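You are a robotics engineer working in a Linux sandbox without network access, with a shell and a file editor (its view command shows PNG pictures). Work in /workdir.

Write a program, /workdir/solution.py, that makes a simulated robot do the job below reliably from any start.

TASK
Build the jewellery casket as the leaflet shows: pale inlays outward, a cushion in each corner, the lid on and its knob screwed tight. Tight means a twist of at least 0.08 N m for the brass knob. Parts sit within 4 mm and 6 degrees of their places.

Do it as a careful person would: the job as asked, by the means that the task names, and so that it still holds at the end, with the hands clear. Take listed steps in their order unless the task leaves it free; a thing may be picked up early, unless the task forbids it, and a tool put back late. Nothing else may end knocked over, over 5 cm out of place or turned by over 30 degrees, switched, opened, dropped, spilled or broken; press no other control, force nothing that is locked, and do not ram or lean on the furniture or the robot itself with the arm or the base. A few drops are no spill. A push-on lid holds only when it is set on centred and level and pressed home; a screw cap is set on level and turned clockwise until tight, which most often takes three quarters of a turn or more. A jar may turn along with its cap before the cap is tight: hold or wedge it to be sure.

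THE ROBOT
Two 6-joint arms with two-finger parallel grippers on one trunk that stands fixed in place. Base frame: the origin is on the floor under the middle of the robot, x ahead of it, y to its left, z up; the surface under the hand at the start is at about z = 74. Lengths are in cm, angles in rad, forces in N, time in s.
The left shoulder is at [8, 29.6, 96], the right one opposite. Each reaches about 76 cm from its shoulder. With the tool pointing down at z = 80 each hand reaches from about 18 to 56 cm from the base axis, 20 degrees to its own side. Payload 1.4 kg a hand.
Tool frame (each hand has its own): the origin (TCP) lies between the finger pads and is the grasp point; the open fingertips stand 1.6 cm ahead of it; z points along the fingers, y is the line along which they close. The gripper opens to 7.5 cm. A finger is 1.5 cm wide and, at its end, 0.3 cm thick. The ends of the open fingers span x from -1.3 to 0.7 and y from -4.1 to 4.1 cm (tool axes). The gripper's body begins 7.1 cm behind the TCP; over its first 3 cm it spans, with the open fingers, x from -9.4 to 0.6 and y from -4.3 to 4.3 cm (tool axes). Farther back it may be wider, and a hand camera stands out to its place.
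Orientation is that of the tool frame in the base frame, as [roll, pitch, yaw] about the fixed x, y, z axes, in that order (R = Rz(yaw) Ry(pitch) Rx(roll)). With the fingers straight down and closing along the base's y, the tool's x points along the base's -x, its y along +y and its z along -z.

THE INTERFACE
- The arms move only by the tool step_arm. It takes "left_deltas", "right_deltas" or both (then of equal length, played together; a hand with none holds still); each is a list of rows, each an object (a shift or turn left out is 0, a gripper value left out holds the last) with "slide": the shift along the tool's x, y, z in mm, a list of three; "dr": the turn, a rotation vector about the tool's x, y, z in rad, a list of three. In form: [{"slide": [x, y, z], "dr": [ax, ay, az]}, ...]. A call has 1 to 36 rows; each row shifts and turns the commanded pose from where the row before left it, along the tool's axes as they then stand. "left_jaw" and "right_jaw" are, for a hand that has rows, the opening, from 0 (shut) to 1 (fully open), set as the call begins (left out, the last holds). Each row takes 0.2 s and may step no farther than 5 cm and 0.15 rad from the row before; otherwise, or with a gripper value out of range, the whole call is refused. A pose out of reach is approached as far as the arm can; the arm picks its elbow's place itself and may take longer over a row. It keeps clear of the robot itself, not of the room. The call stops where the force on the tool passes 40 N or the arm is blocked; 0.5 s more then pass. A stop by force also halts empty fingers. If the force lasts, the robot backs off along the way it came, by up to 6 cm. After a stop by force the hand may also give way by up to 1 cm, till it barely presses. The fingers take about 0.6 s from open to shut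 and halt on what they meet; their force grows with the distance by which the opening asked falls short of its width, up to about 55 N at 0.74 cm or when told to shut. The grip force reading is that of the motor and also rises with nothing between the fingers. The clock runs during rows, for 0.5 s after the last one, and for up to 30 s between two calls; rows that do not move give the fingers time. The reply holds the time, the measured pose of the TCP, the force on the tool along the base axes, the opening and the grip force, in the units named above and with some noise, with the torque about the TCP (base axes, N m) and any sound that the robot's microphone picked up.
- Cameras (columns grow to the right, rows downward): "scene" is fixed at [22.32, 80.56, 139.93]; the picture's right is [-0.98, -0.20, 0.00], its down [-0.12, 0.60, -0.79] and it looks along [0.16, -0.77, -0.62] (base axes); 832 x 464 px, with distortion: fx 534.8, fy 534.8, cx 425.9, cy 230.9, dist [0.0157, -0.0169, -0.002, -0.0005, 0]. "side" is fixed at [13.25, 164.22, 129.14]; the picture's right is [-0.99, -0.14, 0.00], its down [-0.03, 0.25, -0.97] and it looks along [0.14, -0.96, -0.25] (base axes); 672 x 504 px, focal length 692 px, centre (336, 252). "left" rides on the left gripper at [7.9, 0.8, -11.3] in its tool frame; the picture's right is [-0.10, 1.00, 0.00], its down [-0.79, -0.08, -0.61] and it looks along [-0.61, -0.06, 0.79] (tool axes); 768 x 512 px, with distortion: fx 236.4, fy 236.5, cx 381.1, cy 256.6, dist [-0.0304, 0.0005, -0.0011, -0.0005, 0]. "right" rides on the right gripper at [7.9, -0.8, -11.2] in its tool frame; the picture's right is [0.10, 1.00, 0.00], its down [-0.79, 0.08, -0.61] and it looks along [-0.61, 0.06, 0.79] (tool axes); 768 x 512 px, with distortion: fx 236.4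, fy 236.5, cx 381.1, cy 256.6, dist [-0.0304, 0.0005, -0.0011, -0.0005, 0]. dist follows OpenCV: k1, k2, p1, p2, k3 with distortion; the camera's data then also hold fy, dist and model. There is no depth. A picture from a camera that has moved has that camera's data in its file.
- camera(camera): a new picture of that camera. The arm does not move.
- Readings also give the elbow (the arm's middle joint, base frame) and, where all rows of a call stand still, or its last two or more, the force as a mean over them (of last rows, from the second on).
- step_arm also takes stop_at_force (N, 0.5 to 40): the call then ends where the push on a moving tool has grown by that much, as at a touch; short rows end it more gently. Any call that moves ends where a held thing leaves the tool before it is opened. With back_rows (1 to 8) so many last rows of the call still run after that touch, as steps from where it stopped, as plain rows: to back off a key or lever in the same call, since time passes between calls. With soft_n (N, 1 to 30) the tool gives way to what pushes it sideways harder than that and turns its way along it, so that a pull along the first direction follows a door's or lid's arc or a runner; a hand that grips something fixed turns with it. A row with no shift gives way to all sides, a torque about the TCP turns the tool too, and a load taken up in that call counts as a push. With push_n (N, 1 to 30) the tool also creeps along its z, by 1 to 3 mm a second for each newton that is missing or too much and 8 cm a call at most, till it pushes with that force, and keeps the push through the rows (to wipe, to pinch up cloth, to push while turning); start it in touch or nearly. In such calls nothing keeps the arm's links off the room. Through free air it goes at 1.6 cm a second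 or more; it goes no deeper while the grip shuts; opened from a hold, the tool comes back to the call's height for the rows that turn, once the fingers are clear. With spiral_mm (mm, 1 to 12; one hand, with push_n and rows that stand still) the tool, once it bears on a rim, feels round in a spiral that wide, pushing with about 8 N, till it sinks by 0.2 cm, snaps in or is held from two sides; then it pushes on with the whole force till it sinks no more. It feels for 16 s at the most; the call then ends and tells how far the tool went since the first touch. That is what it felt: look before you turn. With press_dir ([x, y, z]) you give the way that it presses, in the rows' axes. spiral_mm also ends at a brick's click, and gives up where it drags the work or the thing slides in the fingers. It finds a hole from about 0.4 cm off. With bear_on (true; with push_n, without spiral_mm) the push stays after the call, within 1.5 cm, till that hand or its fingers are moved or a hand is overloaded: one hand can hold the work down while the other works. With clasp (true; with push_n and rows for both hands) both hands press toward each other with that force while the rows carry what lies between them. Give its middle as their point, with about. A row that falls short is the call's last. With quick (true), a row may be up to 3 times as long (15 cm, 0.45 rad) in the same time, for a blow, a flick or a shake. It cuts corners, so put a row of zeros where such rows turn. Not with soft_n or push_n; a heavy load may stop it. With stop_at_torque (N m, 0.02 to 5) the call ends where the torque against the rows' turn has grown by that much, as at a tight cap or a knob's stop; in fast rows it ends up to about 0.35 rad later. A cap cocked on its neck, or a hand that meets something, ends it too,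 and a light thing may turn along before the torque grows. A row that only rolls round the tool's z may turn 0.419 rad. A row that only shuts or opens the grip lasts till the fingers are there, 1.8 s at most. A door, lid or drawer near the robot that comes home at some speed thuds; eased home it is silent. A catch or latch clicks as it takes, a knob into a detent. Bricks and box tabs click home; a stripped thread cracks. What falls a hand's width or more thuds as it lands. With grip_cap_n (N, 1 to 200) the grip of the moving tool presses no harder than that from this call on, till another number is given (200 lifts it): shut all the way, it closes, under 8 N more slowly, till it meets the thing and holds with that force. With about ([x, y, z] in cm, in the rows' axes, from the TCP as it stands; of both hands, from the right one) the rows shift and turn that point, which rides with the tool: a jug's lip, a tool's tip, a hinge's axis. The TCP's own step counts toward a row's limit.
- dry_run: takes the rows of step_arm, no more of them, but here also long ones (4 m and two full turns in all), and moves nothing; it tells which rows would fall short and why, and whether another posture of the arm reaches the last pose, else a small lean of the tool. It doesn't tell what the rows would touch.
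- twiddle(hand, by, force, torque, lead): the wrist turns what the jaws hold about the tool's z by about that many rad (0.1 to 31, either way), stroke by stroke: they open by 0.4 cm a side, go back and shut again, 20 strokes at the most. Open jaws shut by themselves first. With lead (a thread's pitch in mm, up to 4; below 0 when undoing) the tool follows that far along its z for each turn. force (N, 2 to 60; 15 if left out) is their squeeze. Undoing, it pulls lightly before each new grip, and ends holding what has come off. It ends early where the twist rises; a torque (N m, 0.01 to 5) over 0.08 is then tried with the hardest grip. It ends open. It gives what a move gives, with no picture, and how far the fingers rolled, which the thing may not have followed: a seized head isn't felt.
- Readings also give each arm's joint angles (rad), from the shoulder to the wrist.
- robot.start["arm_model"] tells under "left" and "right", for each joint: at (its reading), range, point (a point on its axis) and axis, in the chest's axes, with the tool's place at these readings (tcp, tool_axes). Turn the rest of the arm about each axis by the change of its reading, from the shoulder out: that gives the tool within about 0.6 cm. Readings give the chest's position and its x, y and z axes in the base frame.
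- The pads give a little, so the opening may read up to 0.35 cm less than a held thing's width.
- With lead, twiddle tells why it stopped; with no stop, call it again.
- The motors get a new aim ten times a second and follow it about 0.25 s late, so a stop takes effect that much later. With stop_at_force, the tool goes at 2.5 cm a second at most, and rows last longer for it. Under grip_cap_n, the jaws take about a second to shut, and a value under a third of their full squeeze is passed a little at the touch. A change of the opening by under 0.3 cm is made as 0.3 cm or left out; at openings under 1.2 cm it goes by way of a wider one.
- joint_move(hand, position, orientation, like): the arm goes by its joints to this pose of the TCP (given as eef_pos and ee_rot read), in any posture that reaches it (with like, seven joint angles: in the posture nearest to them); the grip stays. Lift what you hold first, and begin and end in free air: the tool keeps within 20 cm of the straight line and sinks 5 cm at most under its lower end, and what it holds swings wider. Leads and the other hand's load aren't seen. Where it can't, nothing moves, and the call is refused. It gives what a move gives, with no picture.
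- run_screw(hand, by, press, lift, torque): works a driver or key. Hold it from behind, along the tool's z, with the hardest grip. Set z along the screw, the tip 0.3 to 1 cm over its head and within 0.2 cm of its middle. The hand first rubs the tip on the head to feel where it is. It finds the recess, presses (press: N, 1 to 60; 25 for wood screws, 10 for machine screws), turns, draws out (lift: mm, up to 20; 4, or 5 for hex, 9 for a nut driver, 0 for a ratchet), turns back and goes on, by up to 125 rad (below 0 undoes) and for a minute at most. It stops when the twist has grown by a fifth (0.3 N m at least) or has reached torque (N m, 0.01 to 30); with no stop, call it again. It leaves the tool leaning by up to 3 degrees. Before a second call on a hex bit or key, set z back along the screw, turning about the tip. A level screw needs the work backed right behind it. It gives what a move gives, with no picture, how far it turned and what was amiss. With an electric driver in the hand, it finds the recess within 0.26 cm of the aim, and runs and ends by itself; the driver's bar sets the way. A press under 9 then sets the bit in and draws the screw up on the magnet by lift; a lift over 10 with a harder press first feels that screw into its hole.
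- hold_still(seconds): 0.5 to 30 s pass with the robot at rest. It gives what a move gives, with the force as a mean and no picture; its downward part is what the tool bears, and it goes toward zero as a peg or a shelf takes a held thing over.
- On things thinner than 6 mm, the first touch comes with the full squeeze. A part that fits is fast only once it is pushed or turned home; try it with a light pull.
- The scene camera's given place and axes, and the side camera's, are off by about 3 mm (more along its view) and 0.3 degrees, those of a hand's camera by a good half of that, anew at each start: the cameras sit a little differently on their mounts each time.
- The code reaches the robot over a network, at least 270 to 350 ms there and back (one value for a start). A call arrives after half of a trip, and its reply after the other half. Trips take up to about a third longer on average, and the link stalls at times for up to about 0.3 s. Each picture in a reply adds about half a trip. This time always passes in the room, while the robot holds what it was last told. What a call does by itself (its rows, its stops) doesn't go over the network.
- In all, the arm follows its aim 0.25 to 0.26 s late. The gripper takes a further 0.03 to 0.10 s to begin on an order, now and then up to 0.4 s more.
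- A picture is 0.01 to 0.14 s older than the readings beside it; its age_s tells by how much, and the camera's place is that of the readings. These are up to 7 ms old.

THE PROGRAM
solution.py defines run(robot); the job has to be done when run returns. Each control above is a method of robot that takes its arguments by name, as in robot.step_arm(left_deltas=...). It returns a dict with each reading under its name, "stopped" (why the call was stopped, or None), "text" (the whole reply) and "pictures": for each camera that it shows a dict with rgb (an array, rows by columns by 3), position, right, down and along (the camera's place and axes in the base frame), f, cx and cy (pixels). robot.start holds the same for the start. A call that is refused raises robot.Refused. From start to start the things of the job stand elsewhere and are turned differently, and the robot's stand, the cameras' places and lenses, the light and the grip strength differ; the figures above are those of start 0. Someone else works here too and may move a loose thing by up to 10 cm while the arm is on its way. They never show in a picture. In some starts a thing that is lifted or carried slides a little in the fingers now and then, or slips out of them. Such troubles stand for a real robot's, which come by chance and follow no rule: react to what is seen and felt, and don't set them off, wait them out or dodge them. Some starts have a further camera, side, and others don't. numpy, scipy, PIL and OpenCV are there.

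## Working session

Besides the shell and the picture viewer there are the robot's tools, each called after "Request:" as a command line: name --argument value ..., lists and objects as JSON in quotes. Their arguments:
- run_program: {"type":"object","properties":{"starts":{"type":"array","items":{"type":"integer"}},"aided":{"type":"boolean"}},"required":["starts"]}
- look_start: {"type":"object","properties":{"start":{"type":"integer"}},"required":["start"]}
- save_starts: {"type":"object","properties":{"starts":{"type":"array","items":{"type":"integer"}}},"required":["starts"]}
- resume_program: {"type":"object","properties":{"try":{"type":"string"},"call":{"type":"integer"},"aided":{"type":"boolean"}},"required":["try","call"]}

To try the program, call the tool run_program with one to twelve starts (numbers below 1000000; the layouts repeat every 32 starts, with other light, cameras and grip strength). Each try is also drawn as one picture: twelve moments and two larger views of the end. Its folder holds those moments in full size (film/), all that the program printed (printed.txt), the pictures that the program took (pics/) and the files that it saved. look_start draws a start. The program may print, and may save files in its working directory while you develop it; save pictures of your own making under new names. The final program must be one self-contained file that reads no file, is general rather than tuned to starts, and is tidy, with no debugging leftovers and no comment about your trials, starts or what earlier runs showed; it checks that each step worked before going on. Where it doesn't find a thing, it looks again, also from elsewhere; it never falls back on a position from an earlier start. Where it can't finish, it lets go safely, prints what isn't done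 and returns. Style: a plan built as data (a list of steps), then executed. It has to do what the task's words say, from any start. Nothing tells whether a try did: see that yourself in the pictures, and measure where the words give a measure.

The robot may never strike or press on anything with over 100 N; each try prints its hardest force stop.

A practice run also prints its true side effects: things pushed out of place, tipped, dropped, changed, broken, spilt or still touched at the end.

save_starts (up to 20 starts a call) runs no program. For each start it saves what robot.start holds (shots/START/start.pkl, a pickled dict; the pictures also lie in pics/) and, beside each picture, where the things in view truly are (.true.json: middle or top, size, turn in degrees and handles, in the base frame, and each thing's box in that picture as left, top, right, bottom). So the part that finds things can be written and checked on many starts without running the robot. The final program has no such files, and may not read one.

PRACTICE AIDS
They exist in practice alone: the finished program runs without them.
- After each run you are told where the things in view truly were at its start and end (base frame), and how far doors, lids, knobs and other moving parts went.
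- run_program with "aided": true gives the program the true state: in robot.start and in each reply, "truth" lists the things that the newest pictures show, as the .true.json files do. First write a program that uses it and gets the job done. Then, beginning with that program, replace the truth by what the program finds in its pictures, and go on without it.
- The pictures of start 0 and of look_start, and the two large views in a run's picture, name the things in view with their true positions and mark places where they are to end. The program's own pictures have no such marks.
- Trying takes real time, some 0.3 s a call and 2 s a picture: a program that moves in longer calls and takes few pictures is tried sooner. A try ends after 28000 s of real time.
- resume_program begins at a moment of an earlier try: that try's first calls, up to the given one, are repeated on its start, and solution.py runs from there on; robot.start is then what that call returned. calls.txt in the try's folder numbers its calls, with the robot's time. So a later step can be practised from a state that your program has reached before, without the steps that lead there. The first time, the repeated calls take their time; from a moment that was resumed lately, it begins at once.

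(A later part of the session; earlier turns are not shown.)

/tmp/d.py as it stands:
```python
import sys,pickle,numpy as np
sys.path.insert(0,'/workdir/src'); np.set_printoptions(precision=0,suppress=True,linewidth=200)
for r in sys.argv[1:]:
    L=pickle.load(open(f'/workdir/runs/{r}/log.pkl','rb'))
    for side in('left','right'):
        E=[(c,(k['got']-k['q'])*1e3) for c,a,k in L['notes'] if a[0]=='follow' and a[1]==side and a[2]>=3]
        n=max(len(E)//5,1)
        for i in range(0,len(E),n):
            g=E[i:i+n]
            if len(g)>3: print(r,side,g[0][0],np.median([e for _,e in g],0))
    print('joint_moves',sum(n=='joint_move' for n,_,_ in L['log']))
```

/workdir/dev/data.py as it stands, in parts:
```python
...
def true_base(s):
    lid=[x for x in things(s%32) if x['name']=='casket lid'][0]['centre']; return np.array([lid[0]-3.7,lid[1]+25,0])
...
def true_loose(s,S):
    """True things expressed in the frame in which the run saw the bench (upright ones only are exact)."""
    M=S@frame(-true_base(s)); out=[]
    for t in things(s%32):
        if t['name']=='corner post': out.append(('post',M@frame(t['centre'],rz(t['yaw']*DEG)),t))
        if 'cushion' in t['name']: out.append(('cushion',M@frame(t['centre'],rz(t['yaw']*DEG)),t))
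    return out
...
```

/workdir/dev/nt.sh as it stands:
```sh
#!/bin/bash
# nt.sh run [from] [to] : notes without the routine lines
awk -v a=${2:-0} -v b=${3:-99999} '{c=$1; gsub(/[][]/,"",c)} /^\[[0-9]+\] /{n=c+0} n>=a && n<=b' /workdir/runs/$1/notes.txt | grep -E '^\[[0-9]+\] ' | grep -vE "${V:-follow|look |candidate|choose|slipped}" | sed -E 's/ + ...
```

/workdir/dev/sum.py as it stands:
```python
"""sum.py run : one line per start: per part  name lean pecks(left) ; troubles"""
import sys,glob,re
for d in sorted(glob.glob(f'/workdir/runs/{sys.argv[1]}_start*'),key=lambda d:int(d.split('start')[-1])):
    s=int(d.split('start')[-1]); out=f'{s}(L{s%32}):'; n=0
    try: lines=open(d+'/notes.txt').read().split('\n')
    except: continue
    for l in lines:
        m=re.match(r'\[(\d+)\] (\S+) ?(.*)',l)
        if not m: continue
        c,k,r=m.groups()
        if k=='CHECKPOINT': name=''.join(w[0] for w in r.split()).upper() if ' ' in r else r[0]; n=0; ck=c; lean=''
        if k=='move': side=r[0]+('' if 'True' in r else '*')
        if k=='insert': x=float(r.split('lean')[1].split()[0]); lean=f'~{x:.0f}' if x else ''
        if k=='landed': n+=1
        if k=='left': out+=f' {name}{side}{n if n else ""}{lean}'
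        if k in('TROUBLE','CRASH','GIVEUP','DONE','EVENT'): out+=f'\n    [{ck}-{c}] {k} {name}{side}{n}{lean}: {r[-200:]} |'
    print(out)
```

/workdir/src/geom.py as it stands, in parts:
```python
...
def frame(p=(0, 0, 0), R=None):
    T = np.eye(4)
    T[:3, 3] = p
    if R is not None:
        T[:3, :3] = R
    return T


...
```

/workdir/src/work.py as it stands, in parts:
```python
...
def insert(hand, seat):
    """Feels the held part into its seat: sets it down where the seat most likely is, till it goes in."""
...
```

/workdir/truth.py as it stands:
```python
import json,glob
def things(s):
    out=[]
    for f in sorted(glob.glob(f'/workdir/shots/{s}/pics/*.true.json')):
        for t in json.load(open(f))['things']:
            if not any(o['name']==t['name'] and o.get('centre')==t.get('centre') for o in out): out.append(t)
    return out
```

```bash
cd /workdir; V='follow|look |candidate|choose|slipped (l|r)|jaw|held|scene|inspect' dev/nt.sh 029_start26 | cut -c1-140 | grep -vE " knob [1-9]|stroke ([0-9]|1[0-4]) "; cd dev; python /tmp/d.py 029_start26; V=zzz ./nt.sh 029_start26 | grep -E "stroke" | awk '{printf "%s/%s ", $4,$7}'
```

```text
[921] CHECKPOINT knob
[921] move left [22.9 22.46 75.28] [45.37 5.11 82.36] True tool [0. 0. 59.94]
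[925] rebase [0.38 -7.94 6.76 -0.23 1.37 -2.81]
[934] nudged 1.6 0.2 hover 0.421
[949] aim lid [0.27 0.11] 0.0
[950] nudged 1.9 0.2 hover 5.442
[952] landed [-0.48 -0.01 5. 0.33 0.92 0.11]
[958] CHECKPOINT tighten
[958] screw left 5.0 0 -120
[994] rebase [-0.71 0.55 0.66 -0.74 -1.95 0.59]
[1035] rebase [-1.31 0.93 -0.1 -1.15 -1.61 0.9]
[1076] rebase [-2.19 0.37 0.57 0.21 -0.24 0.91]
[1077] knob 0.5 0.38 lid 0.422 [0.23 0.34 0.04 -0.01 0.01 -1.31]
[1080] stroke 15 0.08 0 2.38 12.6 19.747 [8.5 -4.9 -0.5]
[1085] knob 0.5 0.382 lid 0.456 [1.41 -0.33 0.04 -0.01 -0. -0.67]
[1088] stroke 16 0.1 0 2.39 14.3 16.125 [10.2 -7.6 -1.5]
[1093] knob 0.2 0.375 lid 0.435 [-0.08 -0.82 0.02 -0.01 -0. -1.2]
[1096] stroke 17 0.08 0 2.39 16.3 17.044 [10.4 -6.8 -0.3]
[1101] knob -0.2 0.378 lid 0.434 [0.66 -0.18 0.05 -0.01 0.01 -1.59]
[1104] stroke 18 0.28 1 2.38 13.3 40.432 [9.9 -7.2 -0.2]
[1108] knob 0.5 0.344 lid 0.419 [0.13 -0.28 0.01 -0.02 -0.01 -2.49]
[1110] stroke 19 0.27 2 2.38 13.9 35.86 [10.4 -5.8 0.2]
[1114] rebase [-0.33 -0.84 -0.38 -0.04 -1.86 0.25]
[1115] knob 0.5 0.358 lid 0.428 [-0.47 0.01 0.03 -0. 0. -2.56]
[1119] lid 0.489 0.489 [-0.01 0.15 1.26 -0.1 0.24 -2.47]
[1119] CHECKPOINT lid with knob
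[1119] move left [45.37 5.13 81.77] [45.37 5.11 81.08] True tool [0. -10. -30.06]
[1121] rebase [-0.15 -0.12 -0.35 -1.78 -1.02 0.72]
[1128] nudged 1.9 0.3 hover 0.56
[1137] insert lid with knob lean 0.0 q [-0.6 0.79 0.89 1.25 0.06 -0.11]
[1140] aim post [0.38 -0.34 0.26 0.52 -0.41 0.53 -0.58 0.15] -0.299
[1147] nudged 2.5 1.2 1.6 1.0 1.3 1.3 1.3 0.4 hover 5.923
[1149] landed wish [-0.03 0.02 -0.01] seen [-2.03 0.9 -5.45 0.75 1.24 -0.11] read [-2.14 0.97 -5.92]
[1150] sink -0.45 0.144 [9.7 -8.9 1.]
[1151] pushed 0.0
[1151] sunk 0 0.581 [-1.09 0.36 0.58 -0.01 0.08 -0.11]
[1157] left lid with knob 0.48 261 [-1.15 0.68 -0.03 0.12 0.24 -0.3] gain -0.22 [-1.56 0.92 0.72 -0.18 0.69 -0.49]
[1157] leftpose
[1157] DONE
029_start26 left 927 [ 1.  0.  0. -1. -0.  0.]
029_start26 left 965 [-1. -2.  6. -3. -0. -4.]
029_start26 left 1010 [-1.  2.  5. -3.  1.  2.]
029_start26 left 1055 [-1.  1.  5. -4.  4. -2.]
029_start26 left 1100 [-1. -0.  4. -6. -0.  1.]
joint_moves 6
0.06/13.3 0.12/13.1 0.11/16.0 0.11/13.7 0.1/14.0 0.12/13.4 0.14/12.6 0.07/12.9 0.1/11.5 0.09/13.5 0.11/12.8 0.11/13.2 0.08/14.7 0.1/12.7 0.08/12.6 0.1/14.3 0.08/16.3 0.28/13.3 0.27/13.9 
```

```bash
cd /workdir; cat t6.py; ls runs | sed 's/.*start//' | sort -n | uniq | tr '\n' ' '; (timeout 560 python t6.py 4 24 > /tmp/a.txt 2>&1 & timeout 560 python t6.py 21 18 > /tmp/b.txt 2>&1; wait); cat /tmp/a.txt /tmp/b.txt | cut -c1-600
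```

```text
import sys; sys.path.insert(0,'dev')
from data import *
from plan import *
class R:
    def __init__(s,n): s.start=pickle.load(open(f'shots/{n}/start.pkl','rb'))
def world_of(s):
    S=frame(true_base(s)); W=World(S)
    W.bodies.append(Body('leaflet',LEAFLET,S@frame((19,0,TABLE_Z),ry(LEAFLET_LEAN))))
    for n,T,t in true_loose(s,S):
        if n=='post':
            if t['tilt']>10:
                c=T[:3,3]; out=0. if c[0]-S[0,3]>11 else -np.pi/2 if c[1]-S[1,3]<-30 else 1.2
                T=frame(c,rz(out)@ry(t['tilt']*DEG))
            W.bodies.append(Body(n,POST,T@frame(-POST_TALL/2*Z)))
        else:
            c=T[:3,3]; ax=-Y if c[1]-S[1,3]>-37 else X
            W.bodies.append(Body(n,CUSHION,frame(c,expm(ax*t['tilt']*DEG)@T[:3,:3])@frame(-1.4*Z)))
    W.bodies.append(Body('knob',KNOB,S@frame((-11,12,MAT_Z))))
    return W
def describe(m):
    h=m.hand; k=KINDS[m.body.name]; out=h.side[0].upper()
    for T,final in((m.body.T,False),(m.target,m.final)):
        t=T@m.pinch; lean,c=stance(h,k,T,m.pinch,(0,k.gates[0][0]+.8) if final else (0,1.5),np.zeros(3) if final else m.pinch[:3,3])
        out+=f"{np.arccos(-t[2,2].clip(-1,1))/DEG:.0f}"+(f"~{lean/DEG:.0f}" if lean else '')+'>'
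    return out[:-1]+('' if m.final else '*')
if __name__=='__main__':
  for s in map(int,sys.argv[1:]):
    W=world_of(s); r=R(s); H=[Hand(r,x,W) for x in('left','right')]; line=f'{s} {W.S[:2,3].round()}'; t=time.time()
    for name in KINDS:
        line+=' |'
        for _ in range(9):
            if not free_seats(W,name): break
            m=choose(H,name)
            if not m: line+=' FAIL'; break
            line+=' '+describe(m); m.body.T=m.target; m.body.seat=m.target if m.final else None
    print(line,round(time.time()-t),flush=True)
0 1 2 3 4 5 6 7 8 9 10 11 14 20 21 22 23 24 26 27 1024 1048 4 [60.  5.] | L40>40 L55>55 L15>15 R25>25 | L10~26>10* L40>40~20 L30~18>30~2 | L40>40 L30~8>30 | L40>40~10 | L40>40 L40>40 | L40>40 L40>40 R40>40 FAIL | FAIL | L40>40 | FAIL 15
24 [40. 10.] | L10>10 L0>0 R5>5 FAIL | L10>10 L0>0 | L10>10 L0>0 | L0>0 | L10>10 FAIL | R10>10 L10>10 R0>0 FAIL | R20>20 | L20>20 | FAIL 19
21 [50.  0.] | R20>20 L5>5 R5>5 FAIL | L20~4>20~2 L10~4>10 | L40>40 L10>10 | L30>30 | L20>20 L10>10 | L10>20 R8>20 L10>10 R10>10 | R20>20 | L20>20 | FAIL 16
18 [ 60. -10.] | L55>55 R35>35 R25>25 R20>20 | L30~26>30* L40~16>40* R40>40~18 R30>30 | L30~6>30* R40>40 R40~26>40~2 | R20~18>20~10 | R40>40 R40>40 | R40>40 R30>30 R13>30 R20>20 | R30>30 | R30>30 | FAIL 26
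```

```bash
cd /workdir; sed -i "s/for name in KINDS:/for name in list(KINDS)[:-1]:/" t6.py; export OMP_NUM_THREADS=1; (timeout 570 python t6.py 0 1 2 3 5 6 7 8 9 10 11 12 13 14 > /tmp/a.txt 2>&1 & timeout 570 python t6.py 15 16 17 19 20 22 23 25 26 27 28 29 30 31 > /tmp/b.txt 2>&1; wait); cat /tmp/a.txt /tmp/b.txt | grep -E "FAIL|~|\*" | cut -c1-300; cat /tmp/a.txt /tmp/b.txt | wc -l
```

```text
1 [ 55. -10.] | R40>40 R25>25 R15>15 R5>5 | L30~16>30* R10>10~12 L40~4>40 | L40>40~22 R30~14>30 | R30~6>30 | R20>20 L40>40 | R30>30 R20>20 R9>20 R10>10 | R20>20 | R20>20 21
2 [50.  5.] | L35>35 L35>35 L20>20 L15>15 | L20>20~2 L0~4>0 | L30>30 L10>10 | L20>20 | L10>10 L10>10 | L8>20 R30>30 L20>20 R30>20 | R25>25 | L20>20 16
3 [50.  0.] | L20>20 R15>15 L5>5 R5>5 | L30>30~8 L10~4>10 | L40>40 L10>10 | L30>30 | L20>20 L10>10 | L21>20 R11>20 R20>20 R10>10 | R20>20 | L20>20 16
5 [60. -5.] | L55>55 R40>40 L35>35 R15>15 | L30~26>30* L20~22>20~2* R40>40~22 L40>40~2 | L20~12>20* R30>30 L30~6>30~10 | L40>40~18 | R40>40 L40>40 | R40>40 R40>40 R27>20 FAIL | R35>35 | R40>40 27
6 [45.  0.] | L20>20 R15>15 R0>0 FAIL | L30>30 L10>10 | L30>30 L10>10 | L10>10 | L10>10 L10>10 | L8>20 R12>20 L8>10 R0>0 | R15>15 | L20>20 17
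7 [45. 10.] | L25>25 R15>15* L25>25 L45>45 R5>5 | L10>10 L0>0 | L10>10 L0>0 | L0>0 | L10>10 L10>10 | L10>10 R12>20 L0>0 R10>10 | R25>25 | L20>20 24
8 [50. -5.] | L25>25 R20>20 L5>5 R10>10 | L30~2>30~14 L20~4>20 | L40>40~2 L20>20 | L40>40 | R20>20 L20>20 | R30>30 R10>10 R29>20 R0>0 | R15>15 | R20>20 16
9 [45. -5.] | L25>25 L0>0 R0>0 FAIL | L30~2>30~4 L10>10 | L40>40 L10>10 | L20>20 | L20>20 L10>10 | R20>20 R0>0 R10>10 R7>10 | R10>10 | R20>20 35
10 [ 60. -10.] | R55>55 R35>35 L30>30 R10>10 | L40~28>40* L40~16>40* R40>40~18 R30>30 | L30~6>30* R40>40 R30~26>30~4 | R30~20>30~10 | R40>40 R40>40 | R40>40 R30>30 R19>30 R32>20 | R30>30 | R30>30 26
11 [55.  0.] | L30>30 R30>30 R10>10 FAIL | L10~16>10* L40>40~12 L30~4>30 | L40>40 L20>20 | L40>40~2 | L40>40 L20>20 | L30>30 R30>30 R23>40 R28>20 | R30>30 | R30>30 19
12 [50. -5.] | R35>35 R20>20 L10>10 R5>5 | L30~2>30~14 L20~4>20 | L40>40~2 L20>20 | L40>40 | R20>20 L20>20 | R30>30 R12>20 R20>20 R23>0 | R15>15 | R20>20 15
13 [ 55. -10.] | R40>40 R25>25 L25>25 R0>0 | L30~16>30* R10>10~12 L40~4>40 | L40>40~22 R30~14>30 | R30~6>30 | R20>20 L40>40 | R30>30 R20>20 R11>20 R10>10 | R20>20 | R20>20 19
14 [50.  5.] | L15>15 L35>35 L5>5 L15>15 | L20>20~2 L0~4>0 | L30>30 L10>10 | L20>20 | L10>10 L10>10 | L7>30 R2>30 L20>20 R20>20 | R25>25 | L20>20 14
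15 [50. -5.] | L25>25 R10>10 L5>5 R30>30 | L30~2>30~14 L20~4>20 | L40>40~2 L20>20 | L40>40 | R20>20 L20>20 | L7>30 R23>10 R20>20 R0>0 | R15>15 | R20>20 16
16 [50.  0.] | L25>25 R45>45 L5>5 R5>5 | L30>30~8 L10~4>10 | L40>40 L10>10 | L30>30 | L20>20 L10>10 | L5>20 R20>20 L26>10 R10>10 | R20>20 | L20>20 17
17 [50. -5.] | L25>25 R10>10 L10>10 R5>5 | L30~2>30~14 L20~4>20 | L40>40~2 L20>20 | L40>40 | R20>20 L20>20 | R30>30 R10>10 R20>20 R0>0 | R15>15 | R20>20 17
19 [ 55. -10.] | R40>40 R35>35* R25>25 L25>25 R0>0 | L30~16>30* R10>10~12 L40~4>40 | L40>40~22 R30~14>30 | R30~6>30 | R20>20 L40>40 | R30>30 R20>20 R4>20 R10>10 | R20>20 | R20>20 24
20 [ 55. -10.] | R25>25 R15>15 R10>10 FAIL | L30~16>30* R10>10~12 L40~4>40 | L40>40~22 R30~14>30 | R30~6>30 | R20>20 R20~2>20 | R30>30 R20>20 R10>20 R10>10 | R20>20 | R20>20 18
23 [55.  5.] | L30>30 R35>35 L10>10 R15>15 | L20~8>20~12 L20~14>20 | L40>40 L20>20 | L40>40 | L20>20 L20>20 | L30>30 R40>40 L10>10 R30>30 | R35>35 | L30>30 13
25 [60.  5.] | L40>40 R55>55* L55>55 L20>20 R35>35 | L20~26>20* L40>40~20 L30~18>30~2 | L40>40 L30~8>30 | L40>40~10 | L40>40 L40>40 | L50>40 L36>20 R40>40 FAIL | FAIL | L40>40 20
28 [55.  5.] | L30>30 R40>40 L5>5 R15>15 | L20~8>20~12 L20~14>20 | L40>40 L20>20 | L40>40 | L20>20 L20>20 | L30>30 R40>40 L10>10 R30>30 | R35>35 | L30>30 13
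29 [55.  5.] | L25>25* L30>30 R40>40 L5>5 R15>15 | L20~8>20~12 L20~14>20 | L40>40 L20>20 | L40>40 | L20>20 L20>20 | L6>30 R15>40 L10>10 R30>30 | R35>35 | L30>30 16
30 [50.  5.] | L20>20 R30>30 L5>5 R10>10 | L20>20~2 L0~4>0 | L30>30 L10>10 | L20>20 | L10>10 L10>10 | L20>20 R14>30 L0>0 R20>20 | R25>25 | L20>20 15
31 [50.  0.] | L15>15 R35>35 R30>30 R10>10 | L30>30~8 L10~4>10 | L40>40 L10>10 | L30>30 | L20>20 L10>10 | L10>20 R28>20 R20>20 R22>10 | R20>20 | L20>20 15
28
```

```bash
cd /workdir; cat t4.py | head -40; cat dev/data.py | head -60; python - <<'EOF'
import sys; sys.path.insert(0,'dev')
from data import *
for s in range(32):
    b=true_base(s); S=frame(b)
    print(s,b[:2].round(),' '.join(f"{n[0]}({T[0,3]-b[0]:.0f},{T[1,3]-b[1]:.0f}){'/%d'%t['tilt'] if t['tilt']>10 else ''}" for n,T,t in true_loose(s,S) if not (n=='post' and abs(T[0,3]-b[0]+15.5)<.3 and abs(T[1,3]-b[1])<10)))
EOF
```

```text
import sys; sys.path.insert(0,'dev')
from data import *
for d in sys.argv[1:]:
    s=int(d.split('start')[1]); L=load_run(d,lambda c:c<31 if d[:3]<'011' else c<21); S=bench_of(L); W=World(S); t=time.time(); V=L['views']; tr=true_loose(s,S)
    kinds=(('cushion',CUSHION,4),('knob',KNOB,1),('post',POST,4))
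    if os.path.exists(f'v/pre_{d}.pkl') and not os.environ.get('ALL'): W.bodies+=[Body(n,dict(leaflet=LEAFLET,cushion=CUSHION,knob=KNOB)[n],T) for n,T in pickle.load(open(f'v/pre_{d}.pkl','rb'))]; kinds=kinds[2:]
    else: W.bodies.append(find_leaflet(S,V,W.bodies))
    for name,shape,n in kinds:
        t=time.time(); line=d+' '+name; NOTES.clear()
        for b in find_loose(S,V,W.bodies,name,shape,n):
            W.bodies.append(b); mid=b.middle()
            if name=='knob': line+=f' {b.merit:.2f}'; continue
            k,T,tt=min([x for x in tr if x[0]==name],key=lambda x:np.linalg.norm(x[1][:3,3]-mid)); per=360 if name=='post' else 90; e=np.linalg.norm(mid-T[:3,3])*10
            line+=f" | {b.merit:.2f} "+(f"{e:.1f}mm y{((heading(b.T)-heading(T))/DEG+per/2)%per-per/2:.0f}"+(f" t{np.arccos(b.T[2,2].clip(-1,1))/DEG:.0f}/{tt['tilt']}" if tt['tilt'] or b.T[2,2]<.99 else '')+(f" m{b.margin:.1f}" if name=='post' else '') if e<50 else f"X{apply(inv(S),mid)[:2].round()}")
        print(line,f'{time.time()-t:.0f}s',' '.join(f'{a[2]:.2f}/{a[3]:.2f}' for _,a,_ in NOTES),flush=True)
from dbg import *
from hand import *
import glob,os,sys,json
sys.path.insert(0,'/workdir')
from truth import things
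STATE['quiet']=True
def load_pic(f):
    c=json.load(open(f[:-4]+'.json')); c['rgb']=cv2.imread(f)[...,::-1].copy(); return c
def load_run(d,calls=None):
    L=pickle.load(open(f'/workdir/runs/{d}/log.pkl','rb')); views=[]
    files=[f for f in sorted(glob.glob(f'/workdir/runs/{d}/pics/*.png'),key=lambda f:int(os.path.basename(f).split('_')[0]))]
    first=os.path.basename(files[0]).split('_')[0]; files=[f for f in files if os.path.basename(f).split('_')[0]!=first]
    for c,a,k in L['notes']:
        if ('pic' in k or 'shot' in k) and (calls is None or calls(c)):
            v=View(k['pic'] if 'pic' in k else load_pic(files[k['shot']-1])); v.T=k['T']; m=k['mask'] if 'pic' in k else np.frombuffer(zlib.decompress(k['mask']),np.uint8)
            v.mask=np.unpackbits(m)[:v.h*v.w].reshape(v.h,v.w)>0; v.call=c; v.what=a; v.k=k; views.append(v)
    L['views']=views; return L
def true_base(s):
    lid=[x for x in things(s%32) if x['name']=='casket lid'][0]['centre']; return np.array([lid[0]-3.7,lid[1]+25,0])
def bgr(v): return (255*(v.rgb/255)**.7).astype(np.uint8)[...,::-1].copy()
def bench_of(L): return find_bench(View(L['start']['pictures']['scene']))
def true_loose(s,S):
    """True things expressed in the frame in which the run saw the bench (upright ones only are exact)."""
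    M=S@frame(-true_base(s)); out=[]
    for t in things(s%32):
        if t['name']=='corner post': out.append(('post',M@frame(t['centre'],rz(t['yaw']*DEG)),t))
        if 'cushion' in t['name']: out.append(('cushion',M@frame(t['centre'],rz(t['yaw']*DEG)),t))
    return out
RUNS=[d for d in sorted(os.listdir('/workdir/runs')) if d[:3] in('009','010')]
def crop(v,P,cm=9,W=220,gamma=.8):
    C=apply(inv(v.T),P); c=v.project(P); s=W/(cm*v.f[0]/max(C[2],1))
    im=cv2.warpAffine(v.rgb.astype(np.float32),np.array([[s,0,W/2-s*c[0]],[0,s,W/2-s*c[1]]]),(W,W),flags=cv2.INTER_CUBIC)
    return (255*(im.clip(0,255)/255)**gamma).astype(np.uint8)[...,::-1].copy()
0 [45. 10.] p(-4,16) p(-18,17) p(-23,17) p(-21,-27) c(-8,-29) c(-16,-39)/18 c(-20,-18) c(-22,-1)/23
1 [ 55. -10.] p(-18,8) p(-11,13) p(-21,15) p(-18,-26) c(-9,-26) c(-22,-3)/16 c(-12,-35) c(-18,-32)
2 [50.  5.] p(11,13) p(-2,13) p(6,12) p(-13,12) c(-21,7)/27 c(-12,-27) c(-22,-35)/24 c(-22,0)/17
3 [50.  0.] p(-23,11) p(-23,2) p(-19,-7) p(-14,14) c(-16,-38)/25 c(-7,-25) c(-23,-21)/15 c(-19,-31)
4 [60.  5.] p(7,13) p(-22,27) p(-12,5) p(-8,-26) c(-17,-25) c(-13,-32) c(-9,-14) c(-20,-34)
5 [60. -5.] p(-19,-4) p(-21,9) p(1,15) p(-21,-22) c(-19,-38)/25 c(-10,-21) c(-11,-30) c(-12,-39)/19
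6 [45.  0.] p(12,16) p(15,-9)/84 p(6,-14) p(-9,-13) c(-21,-9)/27 c(-14,-34) c(-23,1)/16 c(-23,-18)/15
7 [45. 10.] p(-11,-7)/90 p(-22,-13) p(-18,1) p(7,-13) c(-13,-22) c(-16,-39)/17 c(-20,-20) c(-9,-29)
8 [50. -5.] p(-10,8) p(-23,21) p(-14,-18) p(-21,16) c(-20,-7) c(-9,-35) c(-22,-19)/22 c(-19,-35)
9 [45. -5.] p(14,14)/56 p(10,6) p(-18,33) p(-6,-19) c(-22,-8)/17 c(-18,-17) c(-17,-25) c(-14,-36)
10 [ 60. -10.] p(-18,13) p(-18,9) p(-14,16) p(-23,19) c(-10,-26) c(-8,-36) c(-18,-39)/16 c(-22,-30)/21
11 [55.  0.] p(1,33) p(7,-12) p(-10,-8) p(-15,-33) c(-20,-5) c(-7,-39)/15 c(-18,-27) c(-14,-39)/17
12 [50. -5.] p(-23,1) p(-24,7) p(-11,-10) p(-22,-21) c(-8,-36) c(-14,-37) c(-22,-13)/23 c(-22,-31)/19
13 [ 55. -10.] p(-22,7) p(9,-13) p(-23,-2) p(-19,-5) c(-21,-14)/31 c(-20,-36) c(-9,-34) c(-18,-25)
14 [50.  5.] p(-6,16) p(-2,17) p(-21,20) p(-20,11) c(-18,-21) c(-9,-34) c(-21,-11)/31 c(-21,-30)/32
15 [50. -5.] p(-23,-18) p(-19,34) p(-12,8) p(11,-4) c(-21,6)/29 c(-13,-34) c(-22,-10)/25 c(-20,-24)
16 [50.  0.] p(-15,-16) p(11,7) p(-24,-25) p(-20,5) c(-7,-26) c(-23,-11)/16 c(-22,-3)/21 c(-17,-34)
17 [50. -5.] p(-24,-17) p(-3,13) p(-20,12) p(-23,8) c(-10,-28) c(-9,-14) c(-20,-8) c(-17,-39)/16
18 [ 60. -10.] p(-23,-22) p(-21,14) p(-23,-1) p(-14,16) c(-15,-28) c(-8,-33) c(-17,-18) c(-22,-37)/17
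19 [ 55. -10.] p(-10,4) p(-17,33) p(-23,0) p(11,-6) c(-12,-20) c(-23,-36)/16 c(-20,-23) c(-12,-36)
20 [ 55. -10.] p(16,29)/90 p(-22,-7) p(-11,10) p(-10,14) c(-14,-13) c(-13,-36) c(-21,2)/29 c(-13,-21)
21 [50.  0.] p(15,12)/90 p(-24,-18) p(-13,-10) p(-22,-13) c(-12,5) c(-10,-29) c(-22,9)/20 c(-17,-38)/28
22 [45. 10.] p(-23,10) p(-12,4) p(-13,8) p(-12,-16) c(-7,-39)/17 c(-11,-22) c(-19,-13) c(-20,-27)
23 [55.  5.] p(-4,15) p(-23,-18) p(-22,4) p(-8,-38) c(-8,-30) c(-11,-8) c(-10,-14) c(-18,-36)
24 [40. 10.] p(-15,-10) p(-22,-10) p(-14,-23) p(-11,14) c(-19,-36) c(-11,-39) c(-20,-5) c(-22,-16)/25
25 [60.  5.] p(-15,32) p(-9,-20) p(9,-12) p(-21,10) c(-23,-14)/16 c(-8,-30) c(-22,-2)/21 c(-9,-36)
26 [45.  5.] p(-19,2) p(-20,12) p(-6,15) p(-4,-38) c(-9,-21) c(-9,-30) c(-18,-38)/24 c(-16,-23)
27 [45. 10.] p(11,5) p(8,14) p(-21,-2) p(3,-39)/90 c(-8,-17) c(-14,-36) c(-8,-28) c(-19,-12)
28 [55.  5.] p(-23,-2) p(-20,8) p(-20,18) p(-6,-38) c(-9,-17) c(-9,-26) c(-18,-21) c(-16,-14)
29 [55.  5.] p(-9,-24) p(7,13) p(-10,12) p(-23,-23) c(-21,3)/30 c(-15,-13) c(-17,-24) c(-12,-38)/25
30 [50.  5.] p(-4,17) p(-16,14) p(6,12) p(-9,-13) c(-19,-22) c(-8,-23) c(-23,1) c(-10,-38)/21
31 [50.  0.] p(10,-10) p(-12,-8) p(2,-13) p(-24,10) c(-22,-0)/21 c(-7,-15) c(-9,-38)/22 c(-3,-39)/20
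```

```bash
cd /workdir/dev; python sum.py 024 | cut -c1-220; python sum.py 023 | cut -c1-220 | head -40
```

```text
0(L0):
    [31-34] TROUBLE pr0: the right arm would not be let there |
    [36-37] TROUBLE pr0: the right arm would not be let there |
    [39-42] TROUBLE pl*0: the left arm would not be let there | pl14 pl1 pl12 pl1 LPl1 LPl1 SPl1 SPl1 LDl2 CDl2 CDl1 cr cl cr cl
    [830-866] TROUBLE cl0: the cushion has not gone all the way down |
    [868-897] TROUBLE cl0: no cushion is found that a hand can bring to its place |
    [899-928] TROUBLE cl0: no cushion is found that a hand can bring to its place |
    [930-959] TROUBLE cl0: no cushion is found that a hand can bring to its place |
    [961-990] TROUBLE cl0: no cushion is found that a hand can bring to its place |
    [992-1021] TROUBLE cl0: no cushion is found that a hand can bring to its place |
    [992-1021] CRASH cl0:  File "/workdir/src/job.py", line 60, in advance |     raise Trouble(f'no {name} is found that a hand can bring to its place') | hand.Trouble: no cushion is found that a hand can bring to its pl
3(L3): pr3 pl22
    [286-292] TROUBLE pr0: the post lies otherwise than it seemed |
    [294-321] EVENT pr0: slid 0.237 0.341 [-7.1   0.15  2.74 -0.21 23.71  0.03] |
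    [294-405] EVENT pr12: slid 0.154 0.291 [  6.05   0.09   1.61   0.17 -21.74  -0.01] | pr14
    [426-432] TROUBLE pl0: the post lies otherwise than it seemed | pl9 LPl1~10
    [585-606] EVENT LPl0: slid 0.088 0.228 [-0.28  0.02  1.35  0.03 20.14  0.17] |
    [585-610] EVENT LPl0: slid 0.156 0.263 [  0.83   0.22 -11.61   0.32 -22.32   0.11] |
    [585-729] TROUBLE LPl5: the long panel does not go in | LPl5
    [585-760] CRASH LPl5: ^^^^^^^^^^^^^^ |   File "/workdir/src/work.py", line 295, in place |     raise Trouble(f'the {body.name} has not gone all the way down') | hand.Trouble: the long panel has not gone all the way d
11(L11):
    [31-443] TROUBLE pr40: the post does not go in | pr40
    [31-465] CRASH pr40: ^^^^^^^^^^^^^^^^^^^^ |   File "/workdir/src/work.py", line 295, in place |     raise Trouble(f'the {body.name} has not gone all the way down') | hand.Trouble: the post has not gone all the way do
22(L22):
    [31-465] TROUBLE pr40: the post does not go in | pr40 pl16 pl11
    [787-804] EVENT pl0: slid 0.169 0.255 [-1.   -0.08  2.33  0.16  0.07 -0.12] | pl7 pl1 LPl1 LPl1 SPl1 SPl1 LDl1
    [1165-1183] EVENT CDl0: slid 0.041 0.178 [ 0.02  0.06 -1.21  0.08 11.73  0.08] |
    [1165-1187] EVENT CDl0: slid 0.082 0.179 [ -0.44  -0.13   1.54  -0.07 -12.44  -0.18] | CDl2 CDl1 cl
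    [1274-1310] TROUBLE cl0: the cushion has not gone all the way down | cl
    [1346-1371] TROUBLE cr0: the fingers did not close on the cushion |
    [1373-1380] TROUBLE cr0: the cushion is not where it was seen | cl
    [1417-1446] TROUBLE cl0: no cushion is found that a hand can bring to its place | cr
    [1512-1541] TROUBLE cr0: no cushion is found that a hand can bring to its place |
    [1543-1572] TROUBLE cr0: no cushion is found that a hand can bring to its place |
    [1543-1572] CRASH cr0:  File "/workdir/src/job.py", line 60, in advance |     raise Trouble(f'no {name} is found that a hand can bring to its place') | hand.Trouble: no cushion is found that a hand can bring to its p
23(L23):
    [31-53] EVENT pl0: slid 0.243 0.372 [ 1.5   0.06  1.72  0.02 -0.26 -0.03] | pl1 pr9 pl1 pr5
    [321-330] TROUBLE LPl0: the long panel is not where it was seen |
    [332-350] EVENT LPl0: slid 0.082 0.19 [ -4.82   0.01 -10.54   0.26  -7.44  -0.05] |
    [332-447] EVENT LPl12~2: slid 0.107 0.213 [ 4.22 -0.03 15.3  -0.29  7.51  0.05] | LPl13~2
    [468-497] TROUBLE LPl0: no long panel is found that a hand can bring to its place |
    [499-528] TROUBLE LPl0: no long panel is found that a hand can bring to its place |
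    [530-559] TROUBLE LPl0: no long panel is found that a hand can bring to its place |
    [561-590] TROUBLE LPl0: no long panel is found that a hand can bring to its place |
    [592-621] TROUBLE LPl0: no long panel is found that a hand can bring to its place |
    [592-621] CRASH LPl0: le "/workdir/src/job.py", line 60, in advance |     raise Trouble(f'no {name} is found that a hand can bring to its place') | hand.Trouble: no long panel is found that a hand can bring to its pl
26(L26): pl4 pr1 pl2 pl1 LPl2
    [212-260] TROUBLE LPl2: the long panel has not gone all the way down | LPl1 LPl1 SPl1 SPl1 LDl2
    [514-531] EVENT CDl0: slid 0.07 0.191 [ 1.67 -0.26 -1.92  0.23  0.09  0.37] | CDl16 CDl1 cl cr
    [811-832] EVENT cl0: slid 0.137 0.419 [ 0.76 -0.17  4.01  0.11  0.01 -0.13] | cl cr lr1
    [921-1313] TROUBLE kl1: the knob does not get tight | kl1
    [1344-1351] TROUBLE kl0: the knob is not where it was seen |
    [1353-1382] TROUBLE kl0: no knob is found that a hand can bring to its place |
    [1384-1413] TROUBLE kl0: no knob is found that a hand can bring to its place |
    [1415-1444] TROUBLE kl0: no knob is found that a hand can bring to its place |
    [1446-1475] TROUBLE kl0: no knob is found that a hand can bring to its place |
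    [1446-1475] CRASH kl0: |   File "/workdir/src/job.py", line 60, in advance |     raise Trouble(f'no {name} is found that a hand can bring to its place') | hand.Trouble: no knob is found that a hand can bring to its p
1024(L0):
1048(L24):
```

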